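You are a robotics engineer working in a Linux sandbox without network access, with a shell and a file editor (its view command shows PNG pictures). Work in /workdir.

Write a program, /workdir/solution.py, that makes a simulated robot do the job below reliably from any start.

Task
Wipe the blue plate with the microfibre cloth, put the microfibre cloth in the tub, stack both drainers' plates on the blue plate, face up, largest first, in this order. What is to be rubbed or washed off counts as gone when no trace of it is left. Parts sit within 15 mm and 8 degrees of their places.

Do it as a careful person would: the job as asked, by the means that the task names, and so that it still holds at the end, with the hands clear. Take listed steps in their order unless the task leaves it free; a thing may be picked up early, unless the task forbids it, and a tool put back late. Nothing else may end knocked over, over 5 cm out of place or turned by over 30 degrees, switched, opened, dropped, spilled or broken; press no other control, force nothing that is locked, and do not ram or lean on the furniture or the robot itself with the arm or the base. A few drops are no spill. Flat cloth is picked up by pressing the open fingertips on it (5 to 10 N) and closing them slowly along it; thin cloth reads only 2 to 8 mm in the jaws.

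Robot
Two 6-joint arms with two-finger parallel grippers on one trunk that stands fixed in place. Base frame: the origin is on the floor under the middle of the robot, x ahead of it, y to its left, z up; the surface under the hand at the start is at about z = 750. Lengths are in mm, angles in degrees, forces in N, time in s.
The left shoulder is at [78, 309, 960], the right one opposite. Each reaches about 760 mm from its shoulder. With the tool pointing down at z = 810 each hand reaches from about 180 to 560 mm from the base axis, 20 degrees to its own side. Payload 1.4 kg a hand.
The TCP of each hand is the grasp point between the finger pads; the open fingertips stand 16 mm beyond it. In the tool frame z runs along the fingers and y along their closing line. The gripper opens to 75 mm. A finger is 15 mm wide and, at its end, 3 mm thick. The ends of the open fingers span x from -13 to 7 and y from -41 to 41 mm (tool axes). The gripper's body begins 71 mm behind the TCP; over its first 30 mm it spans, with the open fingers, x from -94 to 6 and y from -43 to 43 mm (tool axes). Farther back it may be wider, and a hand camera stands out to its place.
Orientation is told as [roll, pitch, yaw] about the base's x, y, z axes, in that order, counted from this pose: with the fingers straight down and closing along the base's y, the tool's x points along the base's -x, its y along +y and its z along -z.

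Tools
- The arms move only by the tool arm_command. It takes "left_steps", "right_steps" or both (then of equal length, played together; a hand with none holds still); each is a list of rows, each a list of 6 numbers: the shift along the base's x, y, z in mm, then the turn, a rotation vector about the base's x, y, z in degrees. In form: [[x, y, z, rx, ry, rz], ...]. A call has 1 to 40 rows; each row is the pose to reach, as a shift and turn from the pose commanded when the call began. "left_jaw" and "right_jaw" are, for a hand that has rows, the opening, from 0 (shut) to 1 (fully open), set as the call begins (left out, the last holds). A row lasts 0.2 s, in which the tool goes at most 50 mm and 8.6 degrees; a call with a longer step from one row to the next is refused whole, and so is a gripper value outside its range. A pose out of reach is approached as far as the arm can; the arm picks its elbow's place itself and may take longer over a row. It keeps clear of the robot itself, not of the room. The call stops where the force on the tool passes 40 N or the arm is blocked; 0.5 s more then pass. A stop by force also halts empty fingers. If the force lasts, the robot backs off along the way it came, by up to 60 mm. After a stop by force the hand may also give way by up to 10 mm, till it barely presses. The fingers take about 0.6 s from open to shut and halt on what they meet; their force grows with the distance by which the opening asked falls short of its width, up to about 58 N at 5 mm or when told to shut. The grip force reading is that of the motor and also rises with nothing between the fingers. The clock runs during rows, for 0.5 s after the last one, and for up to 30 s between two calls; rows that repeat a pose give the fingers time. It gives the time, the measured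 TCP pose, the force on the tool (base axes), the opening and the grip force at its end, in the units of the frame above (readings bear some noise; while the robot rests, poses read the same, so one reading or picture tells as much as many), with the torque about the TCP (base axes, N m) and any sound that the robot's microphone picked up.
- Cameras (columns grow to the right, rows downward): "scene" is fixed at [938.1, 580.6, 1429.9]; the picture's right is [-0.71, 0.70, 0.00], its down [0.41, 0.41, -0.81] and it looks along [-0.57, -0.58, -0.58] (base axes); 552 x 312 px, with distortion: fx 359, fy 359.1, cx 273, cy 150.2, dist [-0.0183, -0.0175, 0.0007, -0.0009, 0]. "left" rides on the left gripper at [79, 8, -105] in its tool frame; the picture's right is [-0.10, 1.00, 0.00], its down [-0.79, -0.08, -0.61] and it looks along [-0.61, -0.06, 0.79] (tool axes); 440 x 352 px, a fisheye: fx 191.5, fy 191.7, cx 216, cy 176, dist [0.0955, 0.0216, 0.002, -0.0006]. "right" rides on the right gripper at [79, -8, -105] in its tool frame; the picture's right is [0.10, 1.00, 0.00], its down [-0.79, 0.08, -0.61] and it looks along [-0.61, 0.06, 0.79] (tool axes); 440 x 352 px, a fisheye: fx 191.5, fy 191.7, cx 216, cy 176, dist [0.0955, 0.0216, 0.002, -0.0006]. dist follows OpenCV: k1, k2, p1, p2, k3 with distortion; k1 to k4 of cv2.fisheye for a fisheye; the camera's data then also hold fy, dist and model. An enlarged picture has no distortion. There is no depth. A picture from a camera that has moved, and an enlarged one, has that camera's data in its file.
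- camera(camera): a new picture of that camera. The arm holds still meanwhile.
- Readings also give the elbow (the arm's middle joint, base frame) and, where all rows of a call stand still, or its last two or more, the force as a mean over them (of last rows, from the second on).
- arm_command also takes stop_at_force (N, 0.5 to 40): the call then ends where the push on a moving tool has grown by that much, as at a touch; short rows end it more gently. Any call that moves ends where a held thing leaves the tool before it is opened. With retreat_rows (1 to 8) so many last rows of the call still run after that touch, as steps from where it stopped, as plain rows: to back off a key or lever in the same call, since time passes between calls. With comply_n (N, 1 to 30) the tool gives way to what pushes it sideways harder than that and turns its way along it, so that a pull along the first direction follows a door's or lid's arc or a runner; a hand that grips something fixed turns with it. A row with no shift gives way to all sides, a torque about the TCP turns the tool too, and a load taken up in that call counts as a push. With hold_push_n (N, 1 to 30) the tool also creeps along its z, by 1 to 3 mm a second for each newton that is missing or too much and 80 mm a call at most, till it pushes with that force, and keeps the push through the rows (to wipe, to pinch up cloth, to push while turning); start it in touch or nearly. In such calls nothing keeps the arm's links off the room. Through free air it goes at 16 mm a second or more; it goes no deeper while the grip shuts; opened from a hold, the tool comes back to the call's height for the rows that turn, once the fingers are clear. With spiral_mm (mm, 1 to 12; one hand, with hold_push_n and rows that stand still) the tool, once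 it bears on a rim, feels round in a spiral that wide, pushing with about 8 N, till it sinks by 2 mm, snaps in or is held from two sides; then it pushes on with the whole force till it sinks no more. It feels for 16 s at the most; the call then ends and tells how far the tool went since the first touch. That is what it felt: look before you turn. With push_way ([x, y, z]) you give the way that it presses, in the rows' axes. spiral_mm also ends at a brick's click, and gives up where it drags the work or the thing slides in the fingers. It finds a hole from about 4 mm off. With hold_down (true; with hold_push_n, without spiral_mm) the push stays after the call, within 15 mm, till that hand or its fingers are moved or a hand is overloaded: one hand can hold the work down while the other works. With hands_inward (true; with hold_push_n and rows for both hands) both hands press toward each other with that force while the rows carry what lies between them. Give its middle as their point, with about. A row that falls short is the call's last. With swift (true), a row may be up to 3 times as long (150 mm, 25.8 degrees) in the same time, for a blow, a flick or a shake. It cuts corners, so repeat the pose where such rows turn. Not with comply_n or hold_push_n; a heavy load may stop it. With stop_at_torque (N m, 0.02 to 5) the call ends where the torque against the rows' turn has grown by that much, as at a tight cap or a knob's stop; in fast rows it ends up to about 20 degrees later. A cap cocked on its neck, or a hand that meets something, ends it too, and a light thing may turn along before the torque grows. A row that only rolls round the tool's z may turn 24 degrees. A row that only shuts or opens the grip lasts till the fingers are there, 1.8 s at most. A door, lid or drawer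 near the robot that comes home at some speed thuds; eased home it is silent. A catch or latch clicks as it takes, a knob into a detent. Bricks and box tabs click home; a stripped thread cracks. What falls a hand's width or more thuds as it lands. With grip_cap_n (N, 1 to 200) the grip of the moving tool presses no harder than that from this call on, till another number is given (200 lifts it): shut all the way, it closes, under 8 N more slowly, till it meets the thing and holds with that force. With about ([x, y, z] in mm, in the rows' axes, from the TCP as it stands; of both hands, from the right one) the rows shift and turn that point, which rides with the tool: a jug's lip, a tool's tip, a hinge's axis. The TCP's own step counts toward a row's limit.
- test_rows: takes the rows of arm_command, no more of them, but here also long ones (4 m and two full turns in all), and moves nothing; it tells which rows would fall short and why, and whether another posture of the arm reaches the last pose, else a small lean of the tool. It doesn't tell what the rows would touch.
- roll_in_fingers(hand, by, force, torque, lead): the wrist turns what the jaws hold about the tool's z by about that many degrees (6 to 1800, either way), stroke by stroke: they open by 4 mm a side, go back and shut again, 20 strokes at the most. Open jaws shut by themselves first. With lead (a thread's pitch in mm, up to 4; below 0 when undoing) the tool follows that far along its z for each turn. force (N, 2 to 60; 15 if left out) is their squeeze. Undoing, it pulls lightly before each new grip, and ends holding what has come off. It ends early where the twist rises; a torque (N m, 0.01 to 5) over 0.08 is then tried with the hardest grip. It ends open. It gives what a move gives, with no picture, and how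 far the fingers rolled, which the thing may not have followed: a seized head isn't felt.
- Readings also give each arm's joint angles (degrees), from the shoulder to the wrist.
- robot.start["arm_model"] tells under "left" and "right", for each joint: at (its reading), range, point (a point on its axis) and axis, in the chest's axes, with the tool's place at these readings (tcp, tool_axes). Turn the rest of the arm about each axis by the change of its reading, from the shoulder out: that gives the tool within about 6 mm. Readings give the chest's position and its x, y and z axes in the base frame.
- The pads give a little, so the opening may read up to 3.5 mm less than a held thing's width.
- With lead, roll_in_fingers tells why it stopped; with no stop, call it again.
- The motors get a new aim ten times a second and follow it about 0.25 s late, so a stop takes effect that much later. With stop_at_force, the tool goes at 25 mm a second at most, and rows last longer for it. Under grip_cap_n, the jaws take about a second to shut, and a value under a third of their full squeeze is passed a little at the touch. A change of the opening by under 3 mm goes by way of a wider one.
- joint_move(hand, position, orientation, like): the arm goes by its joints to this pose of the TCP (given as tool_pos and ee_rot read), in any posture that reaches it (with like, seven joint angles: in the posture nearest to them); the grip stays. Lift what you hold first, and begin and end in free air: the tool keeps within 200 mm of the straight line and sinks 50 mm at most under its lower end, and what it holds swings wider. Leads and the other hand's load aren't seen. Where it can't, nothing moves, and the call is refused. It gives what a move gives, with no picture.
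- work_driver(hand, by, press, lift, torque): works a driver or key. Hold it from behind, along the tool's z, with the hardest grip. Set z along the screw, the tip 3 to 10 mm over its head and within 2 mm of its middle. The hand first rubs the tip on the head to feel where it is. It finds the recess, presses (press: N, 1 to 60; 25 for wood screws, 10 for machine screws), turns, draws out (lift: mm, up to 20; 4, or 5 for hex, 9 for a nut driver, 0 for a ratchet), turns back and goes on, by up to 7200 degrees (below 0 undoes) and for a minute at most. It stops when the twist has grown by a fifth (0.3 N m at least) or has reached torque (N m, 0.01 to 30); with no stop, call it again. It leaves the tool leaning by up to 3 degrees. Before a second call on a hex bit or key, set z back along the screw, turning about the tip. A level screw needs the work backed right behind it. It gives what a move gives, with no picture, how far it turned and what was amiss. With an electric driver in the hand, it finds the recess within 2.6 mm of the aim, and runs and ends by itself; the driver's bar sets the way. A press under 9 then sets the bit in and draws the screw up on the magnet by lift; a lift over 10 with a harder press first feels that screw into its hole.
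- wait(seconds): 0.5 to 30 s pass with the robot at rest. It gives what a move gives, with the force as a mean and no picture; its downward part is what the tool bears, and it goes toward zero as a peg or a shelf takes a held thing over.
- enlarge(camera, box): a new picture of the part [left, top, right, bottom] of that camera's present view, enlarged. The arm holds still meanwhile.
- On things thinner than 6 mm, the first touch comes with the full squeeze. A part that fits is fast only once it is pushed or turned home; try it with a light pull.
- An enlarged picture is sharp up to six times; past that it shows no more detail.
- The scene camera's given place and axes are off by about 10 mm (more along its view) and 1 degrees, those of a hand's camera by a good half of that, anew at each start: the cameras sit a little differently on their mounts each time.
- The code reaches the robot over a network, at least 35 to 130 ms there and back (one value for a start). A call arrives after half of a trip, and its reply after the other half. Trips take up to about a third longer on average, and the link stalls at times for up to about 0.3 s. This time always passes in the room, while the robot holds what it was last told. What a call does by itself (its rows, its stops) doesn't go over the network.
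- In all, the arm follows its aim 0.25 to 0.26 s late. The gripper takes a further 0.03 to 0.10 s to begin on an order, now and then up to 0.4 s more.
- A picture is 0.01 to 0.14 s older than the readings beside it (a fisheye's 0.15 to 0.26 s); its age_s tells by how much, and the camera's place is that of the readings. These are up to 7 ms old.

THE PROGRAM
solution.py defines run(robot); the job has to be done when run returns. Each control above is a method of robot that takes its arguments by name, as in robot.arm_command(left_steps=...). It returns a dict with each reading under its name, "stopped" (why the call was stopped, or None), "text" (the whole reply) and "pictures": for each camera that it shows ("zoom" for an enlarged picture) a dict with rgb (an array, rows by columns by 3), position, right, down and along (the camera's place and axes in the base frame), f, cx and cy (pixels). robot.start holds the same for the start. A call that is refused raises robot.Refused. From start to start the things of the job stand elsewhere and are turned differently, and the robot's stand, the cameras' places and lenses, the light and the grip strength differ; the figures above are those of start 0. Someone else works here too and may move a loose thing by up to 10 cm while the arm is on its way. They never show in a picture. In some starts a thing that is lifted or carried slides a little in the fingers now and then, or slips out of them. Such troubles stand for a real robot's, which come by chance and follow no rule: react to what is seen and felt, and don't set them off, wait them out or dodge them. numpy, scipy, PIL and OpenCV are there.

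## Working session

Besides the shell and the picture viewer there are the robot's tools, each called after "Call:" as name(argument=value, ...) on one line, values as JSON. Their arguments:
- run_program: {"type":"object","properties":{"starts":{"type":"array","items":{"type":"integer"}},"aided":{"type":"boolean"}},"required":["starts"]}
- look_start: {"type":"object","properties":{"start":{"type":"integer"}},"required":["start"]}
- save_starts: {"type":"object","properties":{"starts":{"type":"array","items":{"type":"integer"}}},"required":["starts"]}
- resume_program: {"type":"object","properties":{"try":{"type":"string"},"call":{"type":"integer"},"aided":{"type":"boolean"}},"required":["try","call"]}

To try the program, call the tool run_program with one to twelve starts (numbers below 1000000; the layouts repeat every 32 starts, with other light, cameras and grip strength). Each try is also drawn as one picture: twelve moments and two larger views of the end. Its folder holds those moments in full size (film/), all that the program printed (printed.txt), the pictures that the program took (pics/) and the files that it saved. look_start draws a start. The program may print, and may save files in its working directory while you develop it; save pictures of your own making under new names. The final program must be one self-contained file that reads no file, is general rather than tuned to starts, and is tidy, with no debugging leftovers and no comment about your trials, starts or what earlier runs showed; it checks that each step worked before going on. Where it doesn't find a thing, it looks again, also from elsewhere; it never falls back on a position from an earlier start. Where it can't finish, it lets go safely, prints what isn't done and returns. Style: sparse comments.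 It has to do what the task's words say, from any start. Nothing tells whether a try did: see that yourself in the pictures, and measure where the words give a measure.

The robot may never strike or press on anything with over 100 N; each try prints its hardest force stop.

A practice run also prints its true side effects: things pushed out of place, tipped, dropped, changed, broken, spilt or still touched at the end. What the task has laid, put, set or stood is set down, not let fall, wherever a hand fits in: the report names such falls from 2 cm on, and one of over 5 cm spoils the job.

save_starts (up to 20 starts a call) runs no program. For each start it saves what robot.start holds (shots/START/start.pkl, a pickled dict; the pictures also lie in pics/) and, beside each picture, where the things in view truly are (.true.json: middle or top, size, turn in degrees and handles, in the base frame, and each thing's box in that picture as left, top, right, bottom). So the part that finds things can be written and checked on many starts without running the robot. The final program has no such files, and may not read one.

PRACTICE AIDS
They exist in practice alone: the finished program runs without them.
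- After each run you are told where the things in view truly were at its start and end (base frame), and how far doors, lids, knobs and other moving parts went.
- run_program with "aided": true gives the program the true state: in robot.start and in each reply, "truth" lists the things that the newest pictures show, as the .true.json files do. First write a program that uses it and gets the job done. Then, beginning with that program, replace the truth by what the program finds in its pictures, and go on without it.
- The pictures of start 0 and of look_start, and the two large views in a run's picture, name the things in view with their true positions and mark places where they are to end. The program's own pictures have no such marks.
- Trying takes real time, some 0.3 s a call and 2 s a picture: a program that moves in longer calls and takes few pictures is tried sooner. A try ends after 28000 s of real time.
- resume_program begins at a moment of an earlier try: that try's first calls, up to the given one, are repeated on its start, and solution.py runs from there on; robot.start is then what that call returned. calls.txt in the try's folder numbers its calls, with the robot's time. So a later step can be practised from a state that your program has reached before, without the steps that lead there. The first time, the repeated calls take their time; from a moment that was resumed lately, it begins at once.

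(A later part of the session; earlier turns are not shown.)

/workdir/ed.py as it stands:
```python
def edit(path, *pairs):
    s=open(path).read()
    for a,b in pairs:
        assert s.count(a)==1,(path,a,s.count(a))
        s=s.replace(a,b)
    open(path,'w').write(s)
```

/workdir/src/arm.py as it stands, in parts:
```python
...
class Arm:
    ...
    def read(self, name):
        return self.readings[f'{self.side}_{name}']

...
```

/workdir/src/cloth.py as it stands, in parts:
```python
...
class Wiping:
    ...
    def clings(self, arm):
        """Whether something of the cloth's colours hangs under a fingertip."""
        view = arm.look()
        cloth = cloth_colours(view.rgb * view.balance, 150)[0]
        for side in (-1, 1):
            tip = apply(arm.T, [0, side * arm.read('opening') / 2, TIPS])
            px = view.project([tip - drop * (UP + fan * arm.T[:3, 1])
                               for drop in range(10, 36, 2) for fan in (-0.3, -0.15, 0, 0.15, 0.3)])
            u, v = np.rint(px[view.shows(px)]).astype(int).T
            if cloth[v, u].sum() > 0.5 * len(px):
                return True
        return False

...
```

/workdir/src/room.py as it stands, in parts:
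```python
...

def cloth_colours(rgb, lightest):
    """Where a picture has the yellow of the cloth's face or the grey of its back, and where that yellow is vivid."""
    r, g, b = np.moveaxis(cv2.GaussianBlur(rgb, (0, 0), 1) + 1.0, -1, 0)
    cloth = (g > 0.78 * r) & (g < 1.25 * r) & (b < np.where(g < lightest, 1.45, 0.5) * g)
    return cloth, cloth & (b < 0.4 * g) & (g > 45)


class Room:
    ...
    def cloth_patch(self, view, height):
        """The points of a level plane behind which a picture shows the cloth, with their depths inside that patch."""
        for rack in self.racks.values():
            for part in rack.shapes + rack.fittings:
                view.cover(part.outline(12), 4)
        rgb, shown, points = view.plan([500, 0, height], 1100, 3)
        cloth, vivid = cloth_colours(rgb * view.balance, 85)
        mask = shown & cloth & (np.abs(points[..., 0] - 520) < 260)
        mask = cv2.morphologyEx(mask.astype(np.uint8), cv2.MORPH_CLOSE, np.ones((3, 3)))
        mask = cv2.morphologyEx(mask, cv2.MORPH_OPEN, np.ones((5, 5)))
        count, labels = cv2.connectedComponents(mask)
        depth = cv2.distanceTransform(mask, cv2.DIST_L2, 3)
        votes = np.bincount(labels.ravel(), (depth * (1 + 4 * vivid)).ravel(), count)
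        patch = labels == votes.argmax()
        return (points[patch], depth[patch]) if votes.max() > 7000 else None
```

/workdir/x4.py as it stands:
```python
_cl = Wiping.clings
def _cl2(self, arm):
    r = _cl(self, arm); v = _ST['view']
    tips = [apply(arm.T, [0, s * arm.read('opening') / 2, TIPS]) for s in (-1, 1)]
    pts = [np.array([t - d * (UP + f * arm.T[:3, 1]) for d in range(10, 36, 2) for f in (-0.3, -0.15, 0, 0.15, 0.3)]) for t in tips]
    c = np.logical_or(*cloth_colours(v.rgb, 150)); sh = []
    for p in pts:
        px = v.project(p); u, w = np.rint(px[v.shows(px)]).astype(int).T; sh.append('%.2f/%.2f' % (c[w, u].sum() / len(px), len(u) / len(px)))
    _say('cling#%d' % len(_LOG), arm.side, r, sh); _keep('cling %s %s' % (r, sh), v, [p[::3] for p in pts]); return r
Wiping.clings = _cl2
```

View /workdir/pics/a.png

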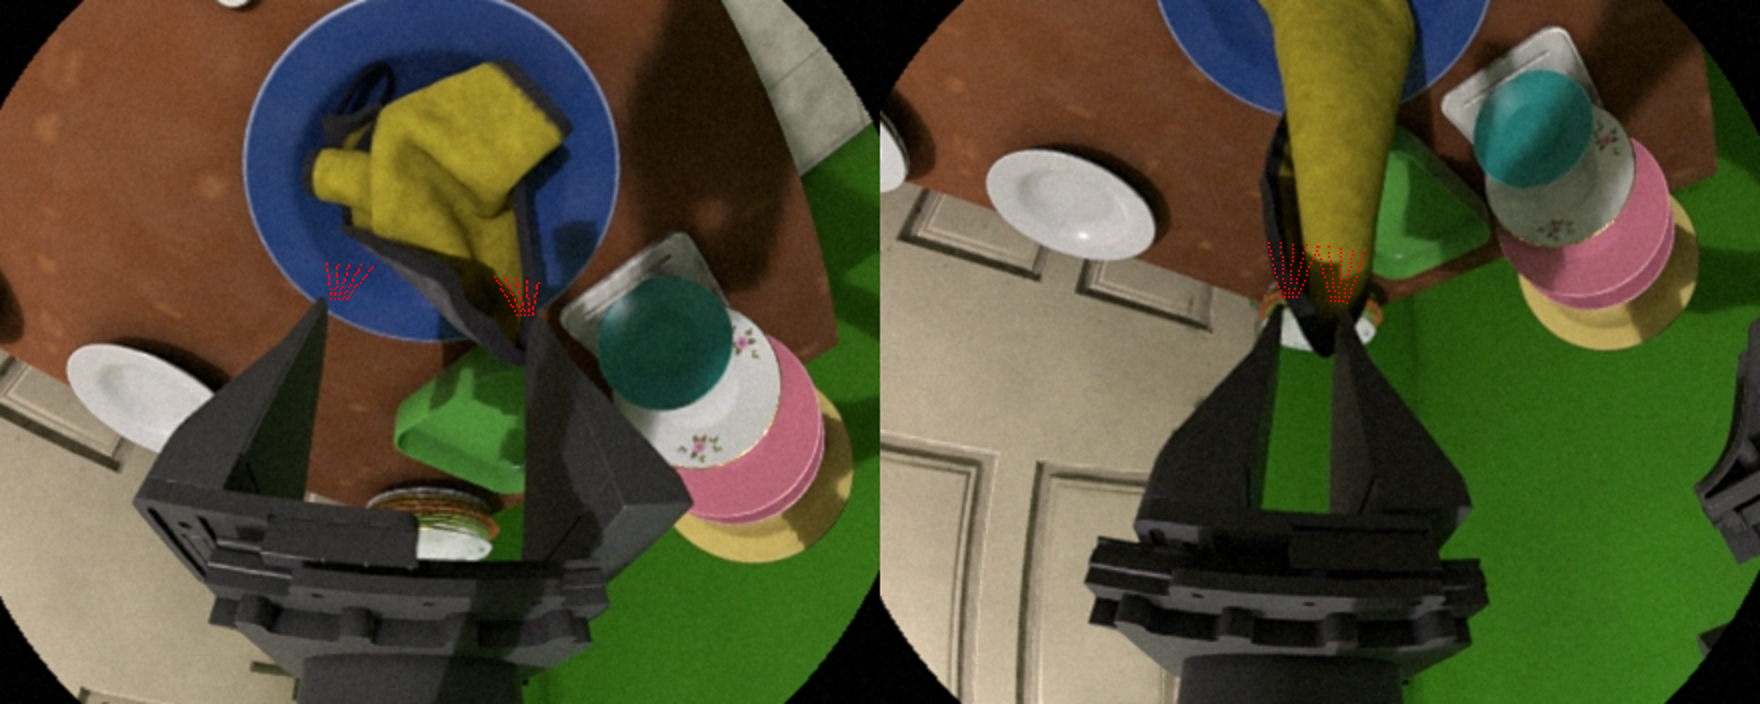

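```bash
cd /workdir; cat > /tmp/e.py <<'E'
from ed import edit
edit('src/room.py',
("def cloth_colours(rgb, lightest):","def cloth_colours(rgb):"),
("np.where(g < lightest, 1.45, 0.5)","np.where(g < 85, 1.45, 0.5)"),
("cloth_colours(rgb * view.balance, 85)","cloth_colours(rgb * view.balance)"))
edit('src/cloth.py',
("cloth_colours(view.rgb * view.balance, 150)[0]","cloth_colours(view.rgb * view.balance)[0]"),
("> 0.5 * len(px)","> 0.65 * len(px)"))
edit('x4.py',("np.logical_or(*cloth_colours(v.rgb, 150))","cloth_colours(v.rgb * v.balance)[0]"))
E
python3 -c "import sys; sys.path.insert(0,'/workdir'); exec(open('/tmp/e.py').read())"; ./build.sh "$(cat x4.py)"
```

```text
1510 ../solution.py
```

Call:
run_program(starts=[44,55,27,10], aided=true)

```text
start 44: the program ran to its end; ended at 411 s after 261 calls; force stops 0; side effects: none; picture: runs/035_start44/film.png
truly, at the start (base frame, mm): microfibre cloth middle [577.0, -221.0, 767.0], its own corners [[468.0, -188.0, 756.0], [576.0, -224.0, 753.0], [626.0, -263.0, 753.0], [579.0, -225.0, 791.0]], 31% lying open; blue plate middle [440.0, 10.0, 765.0], turned -90.0 degrees; cloth tub top [585.0, 250.0, 754.0], turned -90.0 degrees; enamel plate middle [388.0, 419.0, 848.0], turned -63.0 degrees; enamel plate middle [358.0, -397.0, 848.0], turned 108.0 degrees; snack plate middle [390.0, 368.0, 833.0], turned -63.0 degrees; snack plate middle [392.0, 324.0, 833.0], turned -63.0 degrees; snack plate middle [364.0, -346.0, 833.0], turned 108.0 degrees; cake plate middle [394.0, 272.0, 819.0], turned -63.0 degrees; cake plate middle [370.0, -295.0, 819.0], turned 108.0 degrees; sambal dish middle [397.0, 222.0, 803.0], turned -63.0 degrees; sambal dish middle [376.0, -245.0, 803.0],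 turned 108.0 degrees; plate drainer middle [370.0, -294.0, 828.0], turned 83.0 degrees; plate drainer middle [392.0, 316.0, 828.0], turned -88.0 degrees; tub middle [585.0, 250.0, 772.0], turned -90.0 degrees
truly, at the end (base frame, mm): microfibre cloth middle [586.0, 249.0, 774.0], its own corners [[606.0, 169.0, 757.0], [567.0, 245.0, 788.0], [634.0, 255.0, 773.0], [558.0, 270.0, 806.0]], 30% lying open; blue plate middle [440.0, 10.0, 765.0], turned -90.0 degrees; cloth tub top [585.0, 250.0, 754.0], turned -90.0 degrees; enamel plate middle [441.0, 9.0, 772.0], turned -43.0 degrees; enamel plate middle [441.0, 11.0, 778.0], turned 55.0 degrees; snack plate middle [439.0, 5.0, 788.0], turned -42.0 degrees; snack plate middle [442.0, 4.0, 794.0], turned -43.0 degrees; snack plate middle [439.0, 8.0, 782.0], turned 56.0 degrees; cake plate middle [440.0, 7.0, 798.0], turned -38.0 degrees; cake plate middle [437.0, 7.0, 805.0], turned 48.0 degrees; sambal dish middle [441.0, 6.0, 817.0], turned -38.0 degrees; sambal dish middle [436.0, 9.0, 811.0], turned 54.0 degrees; plate drainer middle [373.0, -296.0, 828.0], turned 81.0 degrees; plate drainer middle [391.0, 319.0, 828.0], turned -88.0 degrees; tub middle [585.0, 250.0, 772.0], turned -90.0 degrees; checked towel middle [344.0, -598.0, 777.0], its own corners [[334.0, -580.0, 751.0], [364.0, -693.0, 773.0], [316.0, -604.0, 800.0], [363.0, -468.0, 751.0]], 17% lying open
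Done.

start 55: the program ran to its end; ended at 426 s after 272 calls; force stops 0; side effects: none; picture: runs/035_start55/film.png
truly, at the start (base frame, mm): microfibre cloth middle [577.0, -271.0, 767.0], its own corners [[469.0, -238.0, 756.0], [576.0, -273.0, 753.0], [626.0, -313.0, 753.0], [579.0, -275.0, 791.0]], 31% lying open; blue plate middle [440.0, -40.0, 765.0], turned -90.0 degrees; cloth tub top [585.0, 200.0, 754.0], turned -90.0 degrees; enamel plate middle [390.0, 363.0, 848.0], turned -65.0 degrees; enamel plate middle [352.0, -444.0, 848.0], turned 114.0 degrees; snack plate middle [390.0, 311.0, 833.0], turned -65.0 degrees; snack plate middle [390.0, 267.0, 833.0], turned -65.0 degrees; snack plate middle [353.0, -392.0, 833.0], turned 114.0 degrees; cake plate middle [390.0, 216.0, 819.0], turned -65.0 degrees; cake plate middle [354.0, -341.0, 819.0], turned 114.0 degrees; sambal dish middle [390.0, 166.0, 803.0], turned -65.0 degrees; sambal dish middle [355.0, -291.0, 803.0], turned 113.0 degrees; plate drainer middle [390.0, 260.0, 828.0], turned -90.0 degrees; plate drainer middle [354.0, -340.0, 828.0], turned 89.0 degrees
truly, at the end (base frame, mm): microfibre cloth middle [585.0, 210.0, 777.0], its own corners [[596.0, 181.0, 757.0], [569.0, 218.0, 792.0], [669.0, 168.0, 768.0], [574.0, 234.0, 829.0]], 27% lying open; blue plate middle [440.0, -40.0, 765.0], turned -90.0 degrees; cloth tub top [585.0, 200.0, 754.0], turned -90.0 degrees; enamel plate middle [438.0, -41.0, 772.0], turned -35.0 degrees; enamel plate middle [441.0, -42.0, 778.0], turned 56.0 degrees; snack plate middle [435.0, -39.0, 788.0], turned -39.0 degrees; snack plate middle [434.0, -37.0, 794.0], turned -40.0 degrees; snack plate middle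 [438.0, -38.0, 782.0], turned 54.0 degrees; cake plate middle [433.0, -42.0, 798.0], turned -35.0 degrees; cake plate middle [430.0, -44.0, 805.0], turned 48.0 degrees; sambal dish middle [435.0, -46.0, 817.0], turned -39.0 degrees; sambal dish middle [434.0, -43.0, 811.0], turned 47.0 degrees; plate drainer middle [390.0, 263.0, 828.0], turned -90.0 degrees; plate drainer middle [358.0, -342.0, 828.0], turned 86.0 degrees; tub middle [585.0, 200.0, 772.0], turned -90.0 degrees
Done.

start 27: the program ran to its end; ended at 419 s after 273 calls; force stops 0; side effects: none; picture: runs/035_start27/film.png
truly, at the start (base frame, mm): microfibre cloth middle [627.0, -321.0, 767.0], its own corners [[518.0, -288.0, 756.0], [626.0, -324.0, 753.0], [676.0, -363.0, 753.0], [629.0, -325.0, 791.0]], 31% lying open; blue plate middle [490.0, -90.0, 765.0], turned -90.0 degrees; cloth tub top [635.0, 150.0, 754.0], turned -90.0 degrees; enamel plate middle [440.0, 313.0, 848.0], turned -65.0 degrees; enamel plate middle [444.0, -499.0, 848.0], turned 118.0 degrees; snack plate middle [440.0, 261.0, 833.0], turned -65.0 degrees; snack plate middle [440.0, 217.0, 833.0], turned -65.0 degrees; snack plate middle [440.0, -447.0, 833.0], turned 118.0 degrees; cake plate middle [440.0, 166.0, 819.0], turned -65.0 degrees; cake plate middle [437.0, -396.0, 819.0], turned 118.0 degrees; sambal dish middle [440.0, 116.0, 803.0], turned -65.0 degrees; sambal dish middle [434.0, -346.0, 803.0], turned 118.0 degrees; plate drainer middle [437.0, -396.0, 828.0], turned 94.0 degrees; checked towel middle [394.0, -698.0, 777.0], its own corners [[384.0, -680.0, 751.0], [414.0, -793.0, 773.0], [366.0, -704.0, 800.0], [413.0, -568.0, 751.0]], 17% lying open; plate drainer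 middle [440.0, 209.0, 828.0], turned -90.0 degrees
truly, at the end (base frame, mm): microfibre cloth middle [630.0, 175.0, 776.0], its own corners [[610.0, 97.0, 758.0], [625.0, 157.0, 791.0], [653.0, 222.0, 757.0], [590.0, 185.0, 776.0]], 29% lying open; blue plate middle [490.0, -90.0, 765.0], turned -90.0 degrees; enamel plate middle [488.0, -90.0, 772.0], turned -42.0 degrees; enamel plate middle [488.0, -90.0, 778.0], turned 63.0 degrees; snack plate middle [480.0, -88.0, 789.0], turned -43.0 degrees; snack plate middle [479.0, -90.0, 795.0], turned -42.0 degrees; snack plate middle [483.0, -89.0, 783.0], turned 62.0 degrees; cake plate middle [479.0, -93.0, 799.0], turned -40.0 degrees; cake plate middle [476.0, -93.0, 805.0], turned 56.0 degrees; sambal dish middle [483.0, -93.0, 819.0], turned -39.0 degrees; sambal dish middle [473.0, -86.0, 811.0], turned 53.0 degrees; plate drainer middle [441.0, 214.0, 828.0], turned -89.0 degrees; plate drainer middle [437.0, -398.0, 828.0], turned 94.0 degrees
Done.

start 10: the program ran to its end; ended at 419 s after 273 calls; force stops 0; side effects: none; picture: runs/035_start10/film.png
truly, at the start (base frame, mm): microfibre cloth middle [627.0, -271.0, 767.0], its own corners [[518.0, -238.0, 756.0], [626.0, -274.0, 753.0], [676.0, -313.0, 753.0], [629.0, -275.0, 791.0]], 31% lying open; blue plate middle [490.0, -40.0, 765.0], turned -90.0 degrees; cloth tub top [635.0, 200.0, 754.0], turned -90.0 degrees; enamel plate middle [421.0, 361.0, 848.0], turned -76.0 degrees; enamel plate middle [449.0, -444.0, 848.0], turned 115.0 degrees; snack plate middle [411.0, 310.0, 833.0], turned -76.0 degrees; snack plate middle [403.0, 267.0, 833.0], turned -76.0 degrees; snack plate middle [449.0, -392.0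, 833.0], turned 115.0 degrees; cake plate middle [394.0, 216.0, 819.0], turned -76.0 degrees; cake plate middle [449.0, -341.0, 819.0], turned 115.0 degrees; sambal dish middle [385.0, 167.0, 803.0], turned -76.0 degrees; sambal dish middle [449.0, -291.0, 803.0], turned 115.0 degrees; checked towel middle [394.0, -648.0, 777.0], its own corners [[384.0, -630.0, 751.0], [414.0, -743.0, 773.0], [366.0, -654.0, 800.0], [413.0, -518.0, 751.0]], 17% lying open; plate drainer middle [402.0, 259.0, 828.0], turned -101.0 degrees; plate drainer middle [449.0, -340.0, 828.0], turned 90.0 degrees
truly, at the end (base frame, mm): microfibre cloth middle [620.0, 223.0, 776.0], its own corners [[614.0, 146.0, 757.0], [605.0, 216.0, 766.0], [710.0, 212.0, 771.0], [612.0, 277.0, 810.0]], 26% lying open; blue plate middle [490.0, -40.0, 765.0], turned -90.0 degrees; cloth tub top [635.0, 200.0, 754.0], turned -90.0 degrees; enamel plate middle [493.0, -44.0, 772.0], turned -50.0 degrees; enamel plate middle [493.0, -43.0, 778.0], turned 55.0 degrees; snack plate middle [496.0, -40.0, 789.0], turned -48.0 degrees; snack plate middle [494.0, -43.0, 795.0], turned -46.0 degrees; snack plate middle [497.0, -39.0, 783.0], turned 59.0 degrees; cake plate middle [489.0, -47.0, 799.0], turned -36.0 degrees; cake plate middle [488.0, -45.0, 805.0], turned 53.0 degrees; sambal dish middle [485.0, -41.0, 819.0], turned -38.0 degrees; sambal dish middle [477.0, -33.0, 812.0], turned 48.0 degrees; plate drainer middle [403.0, 263.0, 828.0], turned -100.0 degrees; plate drainer middle [450.0, -342.0, 828.0], turned 90.0 degrees
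Done.
```

```bash
cd /workdir; for r in runs/035_*; do echo $r; grep -h "cling#\|crumbs [0-9]\|> nudge\|in_tub [TF]\|WIDE\|!!" $r/trace.txt | cut -c1-150; done; cat rp.py; python3 rp.py 035 4 zoom
```

```text
runs/035_start10
  62.5 c31   fit#13 crumbs 0.87 [0.9] x [ 0.1 -0.   0.7  0.2  0.2 -0.1  0.3  0.2 -0. ] 
  62.5 c33   < crumbs 0
  71.4 c39   cling#16 right False ['0.12/0.97', '0.05/0.97']
 105.4 c60   cling#23 left False ['0.00/1.00', '0.52/1.00']
 107.2 c62   < in_tub True
 109.9 c64   fit#27 pick 0.64 [0.9 0.7 0.7 0.4 0.6] x [ 0.8 -0.5  0.2  0.7 -0.6 -0.7  0.3 -0.3  0.2] WIDE
 109.9 c64   fit#28 pick 0.65 [0.9 0.7 0.7 0.4 0.5] x [ 0.7  0.1  0.   0.  -0.  -0.2  0.2 -0.   0.1] WIDE
 141.2 c85  > nudge left 
 162.4 c100  fit#39 pick 0.67 [0.8 0.7 0.6 0.7] x [ 1.9 -0.1  0.1 -0.2  0.1  0.7 -0.1  0.1 -0. ] WIDE
 162.4 c100  fit#40 pick 0.64 [0.8 0.8 0.7 0.4] x [ 1.2 -0.3 -0.  -0.   0.   0.2 -0.   0.2 -0.1] WIDE
 165.9 c102  fit#42 pick 0.59 [0.6 0.5 0.5 0.7] x [ 0.1 -0.  -0.2 -0.1  0.4  0.  -0.   0.1 -0.1] WIDE
 165.9 c102  fit#43 pick 0.58 [0.6 0.5 0.5 0.7] x [-0.1 -0.3 -0.  -0.   0.  -0.1 -0.   0.  -0.1] WIDE
 201.1 c127  fit#52 pick 0.64 [0.7 0.7 0.5] x [-0.1 -0.2  0.5  0.1 -0.  -0.3  0.  -0.   0.1] WIDE
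 201.1 c127  fit#53 pick 0.62 [0.7 0.7 0.5] x [-0.2 -0.2  0.  -0.   0.  -0.2 -0.   0.1  0.1] WIDE
 413.0 c270  fit#108 misfit 0.79 [0.9 0.  0.9 0.3 0.7 0.9 0.8 0.5 0.4 0.9] x [ 0.7 -0.1 -0.   0.5  0.  -0.4  0.2  0.  -0. ] WIDE
 413.0 c270  fit#109 misfit 0.77 [0.9 0.  0.9 0.3 0.6 0.9 0.8 0.4 0.3 0.9] x [ 0.6 -0.1 -0.   0.   0.  -0.5  0.1  0.  -0.1] WIDE
runs/035_start27
  63.9 c33   fit#14 crumbs 0.88 [0.9] x [ 0.3 -0.2  0.5  0.1  0.2 -0.1  0.1  0.3 -0. ] 
  63.9 c35   < crumbs 0
  73.3 c41   cling#17 right False ['0.12/0.95', '0.03/0.95']
 106.7 c60   cling#23 left False ['0.03/1.00', '0.00/1.00']
 109.9 c62   < in_tub True
 149.0 c90   fit#36 pick 0.62 [0.7 0.5 0.6 0.7] x [-0.5 -0.  -0.1  0.4  0.7 -0.2  0.1  0.1 -0. ] WIDE
 149.0 c90   fit#37 pick 0.62 [0.7 0.4 0.6 0.7] x [-0.3  0.5 -0.   0.   0.  -0.1  0.2  0.1 -0. ] WIDE
 214.5 c136  fit#54 pick 0.67 [0.7 0.8 0.5 0.7] x [ 0.5  0.1  0.5  0.2 -0.6 -0.   0.  -0.1  0.1] WIDE
 214.5 c136  fit#55 pick 0.66 [0.7 0.8 0.5 0.6] x [ 0.5  0.1  0.   0.  -0.  -0.1  0.1 -0.   0.1] WIDE
 401.0 c261  fit#102 misfit 0.89 [0.9 0.  0.9 0.  0.7 0.9 0.7 0.8 0.  0.9] x [-0.1  0.2 -0.   0.3 -0.1 -0.   0.1 -0.1  0. ] WIDE
 401.0 c261 > nudge left 
runs/035_start44
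  60.8 c31   fit#13 crumbs 0.87 [0.9] x [-0.  -0.1 -0.   0.1 -0.1  0.   0.1 -0.1  0. ] 
  60.8 c33   < crumbs 0
  69.7 c39   cling#16 right False ['0.15/0.94', '0.17/0.95']
 102.0 c58   cling#22 left False ['0.12/0.98', '0.08/0.97']
 103.7 c60   < in_tub True
 106.2 c62   fit#26 pick 0.63 [0.8 0.8 0.7 0.4 0.5] x [-0.2 -0.2  0.2  0.1 -0.1  0.2  0.  -0.   0.1] WIDE
 106.2 c62   fit#27 pick 0.63 [0.8 0.8 0.7 0.4 0.5] x [-0.2 -0.3  0.   0.   0.   0.  -0.   0.   0.1] WIDE
 110.7 c64   fit#29 pick 0.67 [0.8 0.8 0.4 0.7 0.7] x [ 0.1 -0.1  0.1  0.3 -0.4 -0.3  0.1 -0.1  0. ] WIDE
 110.7 c64   fit#30 pick 0.66 [0.8 0.8 0.4 0.7 0.7] x [-0.1  0.1  0.   0.   0.  -0.3  0.1  0.  -0. ] WIDE
 146.2 c88   fit#39 pick 0.65 [0.8 0.7 0.5 0.7] x [-0.5  0.3  0.  -0.   0.2 -0.3 -0.   0.  -0. ] WIDE
 146.2 c88   fit#40 pick 0.64 [0.7 0.6 0.5 0.7] x [-0.7  0.3  0.  -0.   0.  -0.4 -0.   0.1 -0. ] WIDE
 207.1 c127  fit#57 pick 0.61 [0.7 0.6 0.5 0.6] x [ 0.  -0.  -0.   0.3 -0.1 -0.3  0.1 -0.  -0. ] WIDE
 207.1 c127  fit#58 pick 0.60 [0.7 0.6 0.5 0.6] x [ 0.   0.3 -0.   0.  -0.  -0.1  0.1 -0.  -0. ] WIDE
 238.6 c146  fit#67 pick 0.56 [0.7 0.6 0.3] x [-0.1 -0.1 -0.2  0.1  0.  -0.2  0.   0.  -0. ] WIDE
 238.6 c146  fit#68 pick 0.55 [0.7 0.6 0.3] x [-0.2 -0.  -0.   0.  -0.  -0.2  0.  -0.  -0. ] WIDE
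 268.1 c165  fit#77 pick 0.71 [0.7 0.8] x [-0.   0.1  0.1 -0.  -0.6  0.2 -0.  -0.1  0.1] WIDE
 389.5 c248 > nudge left 
 394.0 c250   fit#109 nudge/misfit 0.78 [0.8 0.  0.9 0.7 0.5 0.8 0.  0.6 0.5 0.9] x [ 0.2  0.6  0.1  0.3 -0.2  0.3  0.1 -0.1  0. ] WIDE
 394.0 c250   fit#110 nudge/misfit 0.79 [0.8 0.  0.9 0.7 0.6 0.8 0.  0.6 0.7 0.9] x [ 0.4  0.6  0.   0.  -0.   0.3  0.  -0.   0.1] WIDE
 405.6 c258  fit#112 misfit 0.78 [0.8 0.  0.9 0.5 0.  0.8 0.  0.5 0.8 0.9] x [ 0.3  0.3  0.1  0.2 -0.1  0.3  0.1 -0.   0. ] WIDE
 405.6 c258  fit#113 misfit 0.77 [0.8 0.  0.9 0.5 0.  0.8 0.  0.6 0.8 0.9] x [ 0.4  0.2  0.1 -0.   0.   0.3  0.  -0.   0.4] WIDE
runs/035_start55
  63.1 c31   fit#13 crumbs 0.89 [1.] x [ 0.1 -0.5  0.3  0.1  0.1  0.   0.1  0.1  0. ] 
  63.1 c33   < crumbs 0
  72.5 c39   cling#16 right False ['0.06/0.95', '0.02/0.95']
 104.5 c58   cling#22 left False ['0.03/0.98', '0.14/0.97']
 106.6 c60   < in_tub True
 109.2 c62   fit#26 pick 0.65 [0.8 0.8 0.8 0.4 0.5] x [ 0.1 -0.8  0.3  0.5  0.   0.   0.2  0.   0. ] WIDE
 109.2 c62   fit#27 pick 0.64 [0.8 0.8 0.8 0.4 0.4] x [ 0.  -0.3  0.   0.   0.   0.3  0.2  0.   0. ] WIDE
 149.5 c88   fit#37 pick 0.63 [0.7 0.6 0.6 0.7] x [-0.1  0.1 -0.1 -0.   0.2 -0.2 -0.   0.  -0. ] WIDE
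 149.5 c88   fit#38 pick 0.60 [0.7 0.4 0.6 0.7] x [-0.1  0.2 -0.   0.   0.  -0.1  0.   0.  -0.1] WIDE
 248.5 c152  fit#63 pick 0.65 [0.8 0.8 0.4] x [ 0.  -0.2 -0.2  0.1  0.1 -0.1  0.   0.  -0.1] WIDE
 248.5 c152  fit#64 pick 0.64 [0.8 0.7 0.4] x [ 0.  -0.2 -0.   0.  -0.  -0.1  0.  -0.  -0. ] WIDE
 405.9 c257 > nudge left 
import sys,glob,numpy as np
from PIL import Image
from dev import sheet
fs=[f for f in sorted(glob.glob(f'runs/{sys.argv[1]}/pics/*.png')) if len(sys.argv)<4 or any(k in f for k in sys.argv[3].split(','))]
fs=[f for f in fs if '/000_' not in f]
ims=[]
for f in fs:
    im=Image.open(f).convert('RGB'); s=min(420/im.size[0],380/im.size[1]); ims.append(np.array(im.resize((int(im.size[0]*s),int(im.size[1]*s)),Image.LANCZOS)))
sheet(ims,'pics/a.png',int(sys.argv[2]),[f.split('/')[-1] for f in fs])Traceback (most recent call last):
  File "/workdir/rp.py", line 9, in <module>
    sheet(ims,'pics/a.png',int(sys.argv[2]),[f.split('/')[-1] for f in fs])
    ~~~~~^^^^^^^^^^^^^^^^^^^^^^^^^^^^^^^^^^^^^^^^^^^^^^^^^^^^^^^^^^^^^^^^^^
  File "/workdir/dev.py", line 42, in sheet
    w=max(i.shape[1] for i in ims);h=max(i.shape[0] for i in ims)
ValueError: max() iterable argument is empty
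```

View /workdir/runs/035_start27/film.png

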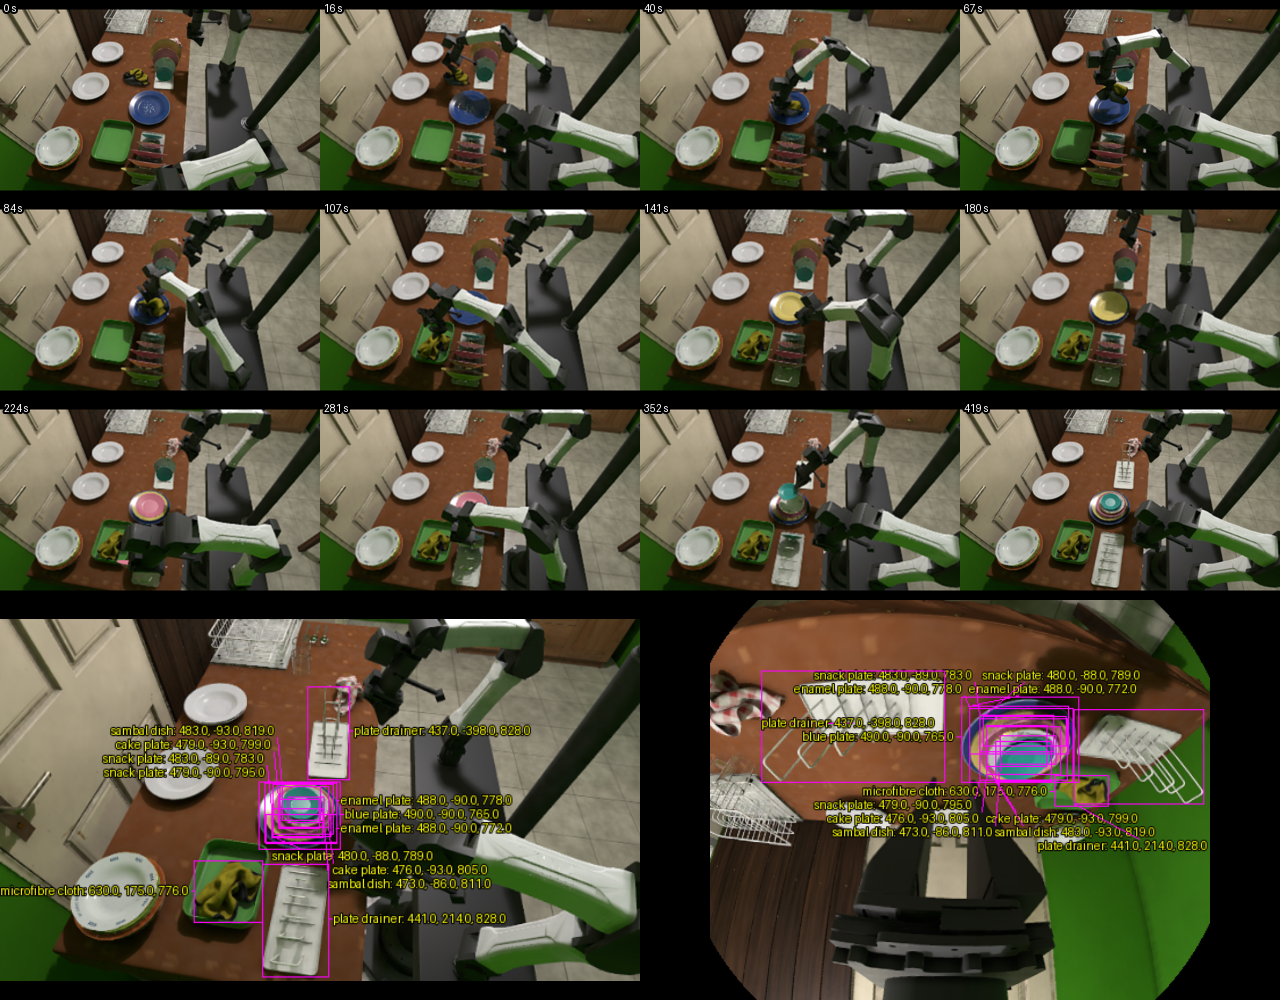

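```bash
cd /workdir; cat ends.py; ls runs/019_start53; cat runs/019_start53/printed.txt | head; grep -n "misfit\|nudge\|release" runs/035_start10/trace.txt | grep -v "fit#" | cut -c1-220
```

```text
import sys,glob,numpy as np
from PIL import Image
from dev import sheet
box=eval(sys.argv[1]); ims=[];lab=[]
for r in sys.argv[2:]:
    f=sorted(glob.glob(f'runs/{r}/film/*.png'))[-1]; im=Image.open(f).convert('RGB').crop(box); ims.append(np.array(im.resize((440,440*im.size[1]//im.size[0]),Image.LANCZOS))); lab.append(r)
sheet(ims,'pics/a.png',min(4,len(ims)) if len(ims)!=6 else 3,lab)
calls.txt
film
film.png
pics
printed.txt
solution.py
Done.
133: 135.7 c81   > release left 
137: 141.2 c84  > misfit left
139: 141.2 c85   < misfit [-6.2  4.9 -0. ] top-under [ 6.2 -4.9  7.1] n [ 0.6 -0.3] top z 784.8 T:ename [  6.  -6. 772.] tilt 0
140: 141.2 c85  > nudge left 
143: 145.2 c86   > misfit left
145: 145.2 c87    < misfit [-6.   5.4 -0. ] top-under [ 6.  -5.4  6.9] n [-0.2 -0.4] top z 784.6 T:ename [  6.  -6. 772.] tilt 0
156: 156.7 c96  > misfit left
158: 156.7 c97   < misfit [-4.1  3.7 -0. ] top-under [ 4.1 -3.7  7. ] n [-0.1 -0.1] top z 784.7 T:ename [  3.  -4. 772.] tilt 0
193: 190.3 c119  > release right 
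197: 195.7 c122 > misfit right
199: 195.7 c123  < misfit [ 2.8  0.4 -0. ] top-under [-4.3  0.8  6.2] n [ 0.1 -0. ] top z 790.8 T:ename [  4.  -3. 778.] tilt 0
229: 223.4 c142  > release right 
233: 228.7 c145 > misfit right
235: 228.7 c146  < misfit [-3.7 -2.2  0. ] top-under [3.8 4.7 1.6] n [ 0.1 -0.2] top z 792.4 T:snack [  8.   1. 783.] tilt 0
261: 254.5 c163  > release left 
265: 259.9 c166 > misfit left
267: 259.9 c167  < misfit [-1.1  0.4 -0. ] top-under [-0.5 -1.6  6.3] n [-0.4 -0.4] top z 798.7 T:snack [  7.   0. 789.] tilt 0
292: 284.7 c183  > release left 
296: 290.1 c186 > misfit left
298: 290.1 c187  < misfit [-0.2  3.3 -0. ] top-under [-1.7 -4.1  6.4] n [-0.7  0. ] top z 805.0 T:snack [  4.  -4. 795.] tilt 0
323: 314.1 c203  > release left 
327: 319.5 c206 > misfit left
329: 319.5 c207  < misfit [1.3 5.6 0. ] top-under [-1.9 -3.4  0.8] n [-0.3 -0.2] top z 805.7 T:cake  [  1.  -6. 799.] tilt 0
357: 347.2 c226  > release right 
361: 352.5 c229 > misfit right
363: 352.5 c230  < misfit [-2.3 -1.5 -0. ] top-under [3.3 3.2 6.9] n [-0.7  0.3] top z 812.6 T:cake  [  2.  -4. 805.] tilt 0
387: 376.0 c245  > release right 
391: 381.4 c248 > misfit right
393: 381.4 c249  < misfit [-2.2 -2.   0. ] top-under [2.  4.4 4.4] n [0.1 0.2] top z 817.0 T:samba [  4.   0. 811.] tilt 0
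419: 407.7 c266  > release left 
423: 413.0 c269 > misfit left
427: 413.0 c270  < misfit [ 7.2  0.8 -0. ] top-under [-8.7 -2.1  6.8] n [-2.4  1.5] top z 823.9 T:samba [ -5.  -1. 819.] tilt 3
```

```bash
cd /workdir; tail -75 runs/035_start10/trace.txt | cut -c1-200; cat src/things.py
```

```text
 346.0 c225  r n4   [446. -74. 848.] lag [-0.  0. -2.] op 3.2 F [-1.  2.  0.] T:cake  [  0.  -4. 829.] tilt 12 
 347.2 c226  r n3   [447. -72. 837.] lag [-1. -1. -2.] op 3.2 F [-2. -1.  4.] T:cake  [  1.  -3. 818.] tilt 12 
 347.2 c226  > release right 
 348.4 c227   r n2 jaw22  [448. -72. 838.] lag [-1. -0. -2.] op 22.3 F [-0. -1.  2.] T:cake  [  0.  -4. 814.] tilt 9 
 351.2 c228   r n11   [429. -87. 833.] lag [-5. -3.  0.] op 22.3 F [ 3.  2. -2.] T:cake  [  2.  -4. 805.] tilt 0 
 352.5 c229   r n4   [417. -95. 895.] lag [5. 4. 5.] op 22.3 F [-2.  0. -4.] T:cake  [  2.  -4. 805.] tilt 0 
 352.5 c229 > misfit right
 352.5 c230  fit#91 misfit 0.85 [0.8 0.  0.9 0.6 0.6 0.8 0.8 0.9] x [ 0.7  0.1 -0.2 -0.7 -0.2  0.3 -0.4 -0.1 -0. ] 
 352.5 c230  < misfit [-2.3 -1.5 -0. ] top-under [3.3 3.2 6.9] n [-0.7  0.3] top z 812.6 T:cake  [  2.  -4. 805.] tilt 0
 352.5 c230 > pick right
 356.3 c231  r n10 jaw22  [ 433. -238.  945.] lag [ 1. -5. -8.] op 22.3 F [-6. -1. -2.] T:samba [ -39. -250.  803.] tilt 70 
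 356.3 c232  fit#92 pick 0.81 [0.9] x [-0.5  0.  -0.5  0.1 -0.1  0.   0.  -0.  -0.2] 
 358.2 c233  r n5   [ 446. -310.  896.] lag [-4.  1. -5.] op 22.3 F [4. 0. 2.] T:samba [ -39. -250.  803.] tilt 70 
 358.2 c234  fit#93 pick 0.68 [0.7] x [ 0.6  0.3  0.4 -0.4  0.2  0.1 -0.2  0.1  0.2] 
 359.7 c235  r n3   [ 444. -312.  880.] lag [-1.  1.  0.] op 22.3 F [ 1. -0.  2.] T:samba [ -39. -250.  803.] tilt 70 
 360.9 c236  r n3   [ 447. -313.  860.] lag [-0. -0. -2.] op 22.3 F [0. 2. 2.] T:samba [ -39. -250.  803.] tilt 70 
 362.5 c237  r n4 jaw0  [ 447. -313.  859.] lag [ 0. -1.  1.] op 2.6 F [0. 1. 2.] T:samba [ -38. -251.  803.] tilt 70 
 364.1 c238  r n5   [ 441. -339.  923.] lag [ 6. -2. 16.] op 2.6 F [-4.  0. -4.] T:samba [ -46. -278.  866.] tilt 69 
 364.1 c238 > place right
 364.1 c239   fit#94 place/sight_held 0.76 [0.8] x [ 0.2 -0.   0.8  0.1 -0.2 -0.2] 
 364.1 c239   < sight_held centre [-1.5 24.9 49.1] slope 27.2 pivot -1.6 depth 15.9
 364.1 c239   < approach (35, np.float64(7.0))
 369.3 c240  r n21   [461. -68. 906.] lag [-4.  5. -4.] op 2.6 F [ 4.  2. -2.] T:samba [  1.  -5. 893.] tilt 8 
 369.3 c241   fit#95 place/sight_held 0.83 [0.9] x [-0.4  0.9  0.1  0.3  0.2 -0.4] 
 369.3 c241   < sight_held centre [ 2.4 25.4 49.2] slope 28.0 pivot 2.5 depth 15.6
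 369.3 c241  fit#96 place 0.84 [0.8 0.  0.9 0.6 0.6 0.8 0.9 0.9] x [-0.4  0.   0.   0.5  0.1 -0.3  0.2  0.1 -0. ] 
 372.2 c242  r n5   [456. -63. 867.] lag [ 2. -0. -6.] op 2.6 F [ 0. -1.  3.] T:samba [  0.  -1. 854.] tilt 7 
 372.2 c243   fit#97 place/sight_held 0.82 [0.9] x [-0.  -0.   0.1  0.1 -0.  -0.1] 
 372.2 c243   < sight_held centre [ 2.1 25.5 49.3] slope 28.1 pivot 2.2 depth 15.5
 372.2 c243  fit#98 place 0.79 [0.8 0.  0.8 0.6 0.4 0.8 0.8 0.8] x [-0.3 -0.1  0.2  0.2  0.2 -0.6  0.1  0.1 -0. ] 
 374.9 c244  r n4   [455. -63. 838.] lag [ 2. -0.  2.] op 2.6 F [-2. -1. -4.] T:samba [  1.  -1. 824.] tilt 8 
 376.0 c245  r n3   [456. -63. 829.] lag [ 2. -0. -0.] op 2.6 F [-3. -3.  3.] T:samba [  1.  -1. 815.] tilt 8 
 376.0 c245  > release right 
 377.2 c246   r n2 jaw22  [457. -63. 830.] lag [-1. -0. -1.] op 21.4 F [-2. -1.  3.] T:samba [  0.  -1. 812.] tilt 2 
 380.0 c247   r n11   [441. -73. 837.] lag [-7. -4.  1.] op 21.4 F [ 6.  2. -2.] T:samba [  4.   0. 811.] tilt 0 
 381.4 c248   r n4   [427. -79. 898.] lag [7. 3. 7.] op 21.4 F [-0. -1. -3.] T:samba [  4.   0. 811.] tilt 0 
 381.4 c248 > misfit right
 381.4 c249  fit#99 misfit 0.80 [0.9 0.  0.9 0.6 0.6 0.9 0.7 0.5 0.9] x [ 0.2  0.  -0.1 -0.6 -0.2  0.5 -0.3 -0.1  0. ] 
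 381.4 c249  < misfit [-2.2 -2.   0. ] top-under [2.  4.4 4.4] n [0.1 0.2] top z 817.0 T:samba [  4.   0. 811.] tilt 0
 384.9 c250 r n10   [ 283. -247. 1025.] lag [-3. -3. -5.] op 21.4 F [ 1.  1. -0.] T:samba [  4.   0. 811.] tilt 0 
 384.9 c250 > pick left
 386.9 c251  l n7 jaw22  [352. 124. 937.] lag [ 4. -3. -2.] op 21.8 F [ 0.  0. -0.] T:samba [-104.  209.  803.] tilt 70 
 386.9 c252  fit#100 pick 0.87 [0.9] x [-0.1  0.5 -0.1 -0.5 -0.2  0.3 -0.2 -0.1 -0.2] 
 388.7 c253  l n5   [372. 183. 889.] lag [-4.  3.  0.] op 21.8 F [ 3. -2.  0.] T:samba [-104.  209.  803.] tilt 70 
 388.7 c254  fit#101 pick 0.85 [0.9] x [ 0.1 -0.6  0.2  0.6 -0.   0.   0.3 -0.   0.2] 
 389.9 c255  l n2   [370. 187. 879.] lag [ 1. -0. -1.] op 21.8 F [ 2. -3.  1.] T:samba [-104.  209.  803.] tilt 70 
 391.1 c256  l n3   [376. 189. 859.] lag [-2.  1. -3.] op 21.8 F [-0. -1.  3.] T:samba [-104.  209.  803.] tilt 70 
 392.1 c257  l n1   [375. 190. 856.] lag [-0.  0.  1.] op 21.8 F [ 2. -2.  2.] T:samba [-104.  209.  803.] tilt 70 
 393.7 c258  l n4 jaw0  [375. 189. 856.] lag [-0.  0.  0.] op 2.4 F [-0. -0.  2.] T:samba [-103.  210.  803.] tilt 70 
 395.3 c259  l n5   [372. 219. 924.] lag [ 5. -1. 13.] op 2.4 F [ 0. -0. -4.] T:samba [-109.  239.  870.] tilt 69 
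 395.3 c259 > place left
 395.3 c260   fit#102 place/sight_held 0.85 [0.9] x [-0.2  0.  -0.4 -0.  -0.1  0.1] 
 395.3 c260   < sight_held centre [ -0.7 -24.9  49. ] slope 27.1 pivot -0.7 depth 16.1
 395.3 c260   < approach (-35, np.float64(7.0))
 402.1 c261  l n28   [471.  -4. 919.] lag [ -5.  -5. -12.] op 2.4 F [-2.  3.  2.] T:samba [ 23.   2. 902.] tilt 8 
 402.1 c262   fit#103 place/sight_held 0.85 [0.9] x [-0.1  0.2  0.   0.   0.  -0.1] 
 402.1 c262   < sight_held centre [  0.  -24.9  49.1] slope 26.9 pivot 0.0 depth 16.0
 402.1 c262  fit#104 place 0.80 [0.9 0.  0.9 0.5 0.5 0.9 0.8 0.4 0.9] x [-0.6  0.1 -0.1 -0.4 -0.2  0.3 -0.2 -0.1  0. ] 
 404.5 c263  l n5   [467.  -9. 865.] lag [-2.  0. -0.] op 2.4 F [-0.  0.  3.] T:samba [ 16.  -8. 850.] tilt 7 
 404.5 c264   fit#105 place/sight_held 0.83 [0.9] x [ 0.1  0.   0.  -0.   0.  -0.1] 
 404.5 c264   < sight_held centre [  0.1 -25.1  48.9] slope 27.1 pivot 0.1 depth 16.0
 404.5 c264  fit#106 place 0.81 [0.8 0.  0.9 0.7 0.6 0.9 0.8 0.6 0.9] x [ 0.1  0.  -0.  -0.3 -0.   0.2 -0.1 -0.  -0. ] 
 406.5 c265  l n3   [465. -10. 843.] lag [0. 0. 1.] op 2.4 F [2. 0. 1.] T:samba [ 13.  -8. 829.] tilt 7 
 407.7 c266  l n3   [465. -11. 835.] lag [-0.  1. -2.] op 2.4 F [1. 1. 2.] T:samba [ 14. -10. 822.] tilt 6 
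 407.7 c266  > release left 
 408.9 c267   l n2 jaw22  [465. -11. 835.] lag [0. 0. 0.] op 22.4 F [-1.  1.  3.] T:samba [ 13.  -8. 820.] tilt 3 
 411.6 c268   l n11   [445.   2. 839.] lag [-3.  4.  5.] op 22.3 F [ 8. -5. -3.] T:samba [ -6.  -1. 819.] tilt 3 
 413.0 c269   l n4   [431.  10. 897.] lag [ 7. -3.  9.] op 22.4 F [-0. -0. -2.] T:samba [ -5.  -1. 819.] tilt 3 
 413.0 c269 > misfit left
 413.0 c270  fit#107 misfit 0.78 [0.9 0.  0.9 0.3 0.6 0.9 0.8 0.5 0.  0.9] x [ 0.8 -0.2  0.   0.5  0.  -0.5  0.3  0.  -0. ] 
 413.0 c270  fit#108 misfit 0.79 [0.9 0.  0.9 0.3 0.7 0.9 0.8 0.5 0.4 0.9] x [ 0.7 -0.1 -0.   0.5  0.  -0.4  0.2  0.  -0. ] WIDE
 413.0 c270  fit#109 misfit 0.77 [0.9 0.  0.9 0.3 0.6 0.9 0.8 0.4 0.3 0.9] x [ 0.6 -0.1 -0.   0.   0.  -0.5  0.1  0.  -0.1] WIDE
 413.0 c270  < misfit [ 7.2  0.8 -0. ] top-under [-8.7 -2.1  6.8] n [-2.4  1.5] top z 823.9 T:samba [ -5.  -1. 819.] tilt 3
 413.0 c270 > let_go
 418.6 c271 l n11   [ 284.  246. 1032.] lag [ -4.   4. -12.] op 22.4 F [ 0. -0. -0.] T:samba [ -5.  -1. 819.] tilt 3 


# ---------------------------------------------------------------- the things

TABLE = 750.0
# slope: of the wall under the rim; grip: how far the fingertips go along it; floor: how high the next plate sits
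Kind = namedtuple('Kind', 'name radius height slope grip floor')
BLUE = Kind('blue plate', 122.5, 28.5, 14, 0, 8.5)
ENAMEL = Kind('enamel plate', 105, 26.5, 16.5, 24, 6)
SNACK = Kind('snack plate', 88, 22.5, 25, 22, 6)
CAKE = Kind('cake plate', 72, 18.5, 23, 19, 6)
SAMBAL = Kind('sambal dish', 55, 17.5, 28, 16, 6)
# each drainer's plates, with the places of their rims' middles along the drainer and above the table
DRAINERS = {
    'right': [(ENAMEL, -91.8, 102.6), (SNACK, -42, 86.6), (CAKE, 7.5, 71.9), (SAMBAL, 57, 55.7)],
    'left': [(ENAMEL, -91.8, 102.6), (SNACK, -42, 86.6), (SNACK, 2, 86.6), (CAKE, 51.5, 71.9), (SAMBAL, 101.1, 55.7)]}
STANDING = np.array([np.sin(np.radians(70)), 0, np.cos(np.radians(70))])
TUB_SIZE = np.array([180.0, 220.0, 45.0])


class Line:
    def __init__(self, corners):
        self.corners = np.asarray(corners, float)

    def at(self, T):
        return Line(apply(T, self.corners))

    def outline(self, n):
        run = np.r_[0, np.cumsum(np.linalg.norm(np.diff(self.corners, axis=0), axis=1))]
        return np.column_stack([np.interp(np.linspace(0, run[-1], n), run, c) for c in self.corners.T])

    def body(self):
        return self.outline(80)

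    def hides(self, eye, points):
        return np.False_


class Plate:
    """A plate, by the middle of its rim and the normal on its face side."""
    # circles on its bowl, as shares of its radius and of its height below the rim
    RINGS = ((1, 0), (0.8, 0.3), (0.55, 1), (0.25, 1))

    def __init__(self, kind, centre, normal):
        self.kind, self.centre, self.normal = kind, np.array(centre, float), unit(normal)

    def at(self, T):
        return Plate(self.kind, apply(T, self.centre), T[:3, :3] @ self.normal)

    def outline(self, n):
        a = unit(np.cross(self.normal, np.eye(3)[np.argmin(np.abs(self.normal))]))
        t = np.linspace(0, 2 * np.pi, n, endpoint=False)[:, None]
        return self.centre + self.kind.radius * (np.cos(t) * a + np.sin(t) * np.cross(self.normal, a))

    def body(self):
        spokes = self.outline(40) - self.centre
        return np.vstack([self.centre + share * spokes[::skip] - drop * self.kind.height * self.normal
                          for (share, drop), skip in zip(self.RINGS, (1, 2, 2, 5))])

    def hides(self, eye, points):
        ray, hidden = points - eye, False
        for share, drop in self.RINGS[:3]:
            centre = self.centre - drop * self.kind.height * self.normal - eye
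            t = (centre @ self.normal) / (ray @ self.normal + 1e-9)
            inside = np.linalg.norm(t[:, None] * ray - centre, axis=1) < share * self.kind.radius + 1
            hidden = hidden | inside & (t > 0) & (t < 1)
        return hidden

    def slopes(self):
        """In the plate's plane: the level direction away from the robot, and the way up."""
        level = unit(np.cross(UP, self.normal))
        return level * np.sign(level[0]), np.cross(self.normal, level)


def rounded(length, width, radius, z):
    corners = [[sx * (length / 2 - radius), sy * (width / 2 - radius), z] + radius * heading(90 * k + angle)
               for k, (sx, sy) in enumerate(((1, 1), (-1, 1), (-1, -1), (1, -1))) for angle in (0, 30, 60, 90)]
    return Line(corners + corners[:1])


class Group:
    """Things that stand together: the shapes are looked for, the fittings only kept clear of."""

    def __init__(self, name, shapes, fittings=()):
        self.name, self.shapes, self.fittings = name, list(shapes), list(fittings)
        self.T = np.eye(4)

    @property
    def middle(self):
        return self.T[:3, 3]

    def move(self, M):
        self.T = M @ self.T
        self.shapes, self.fittings = ([part.at(M) for part in parts] for parts in (self.shapes, self.fittings))
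        return self


def drainer(side):
    plates = [Plate(kind, [along, 0, height], STANDING) for kind, along, height in DRAINERS[side]]
    fittings = [rounded(287, 130, 15, 10)]
    for plate in plates:
        across, up = np.array([0, 35, 0]), plate.slopes()[1] * plate.kind.radius
        back = plate.centre - (plate.kind.height + 2) * STANDING
        fittings.append(Line([back - up + across, back + 0.62 * up + across,
                              back + 0.62 * up - across, back - up - across]))
    return Group(side + ' drainer', plates, fittings)


def tub():
    return Group('tub', [rounded(*TUB_SIZE[:2], 22, TUB_SIZE[2])])


def blue_plate():
    return Group('stack', [Plate(BLUE, UP * BLUE.height, UP)])
```

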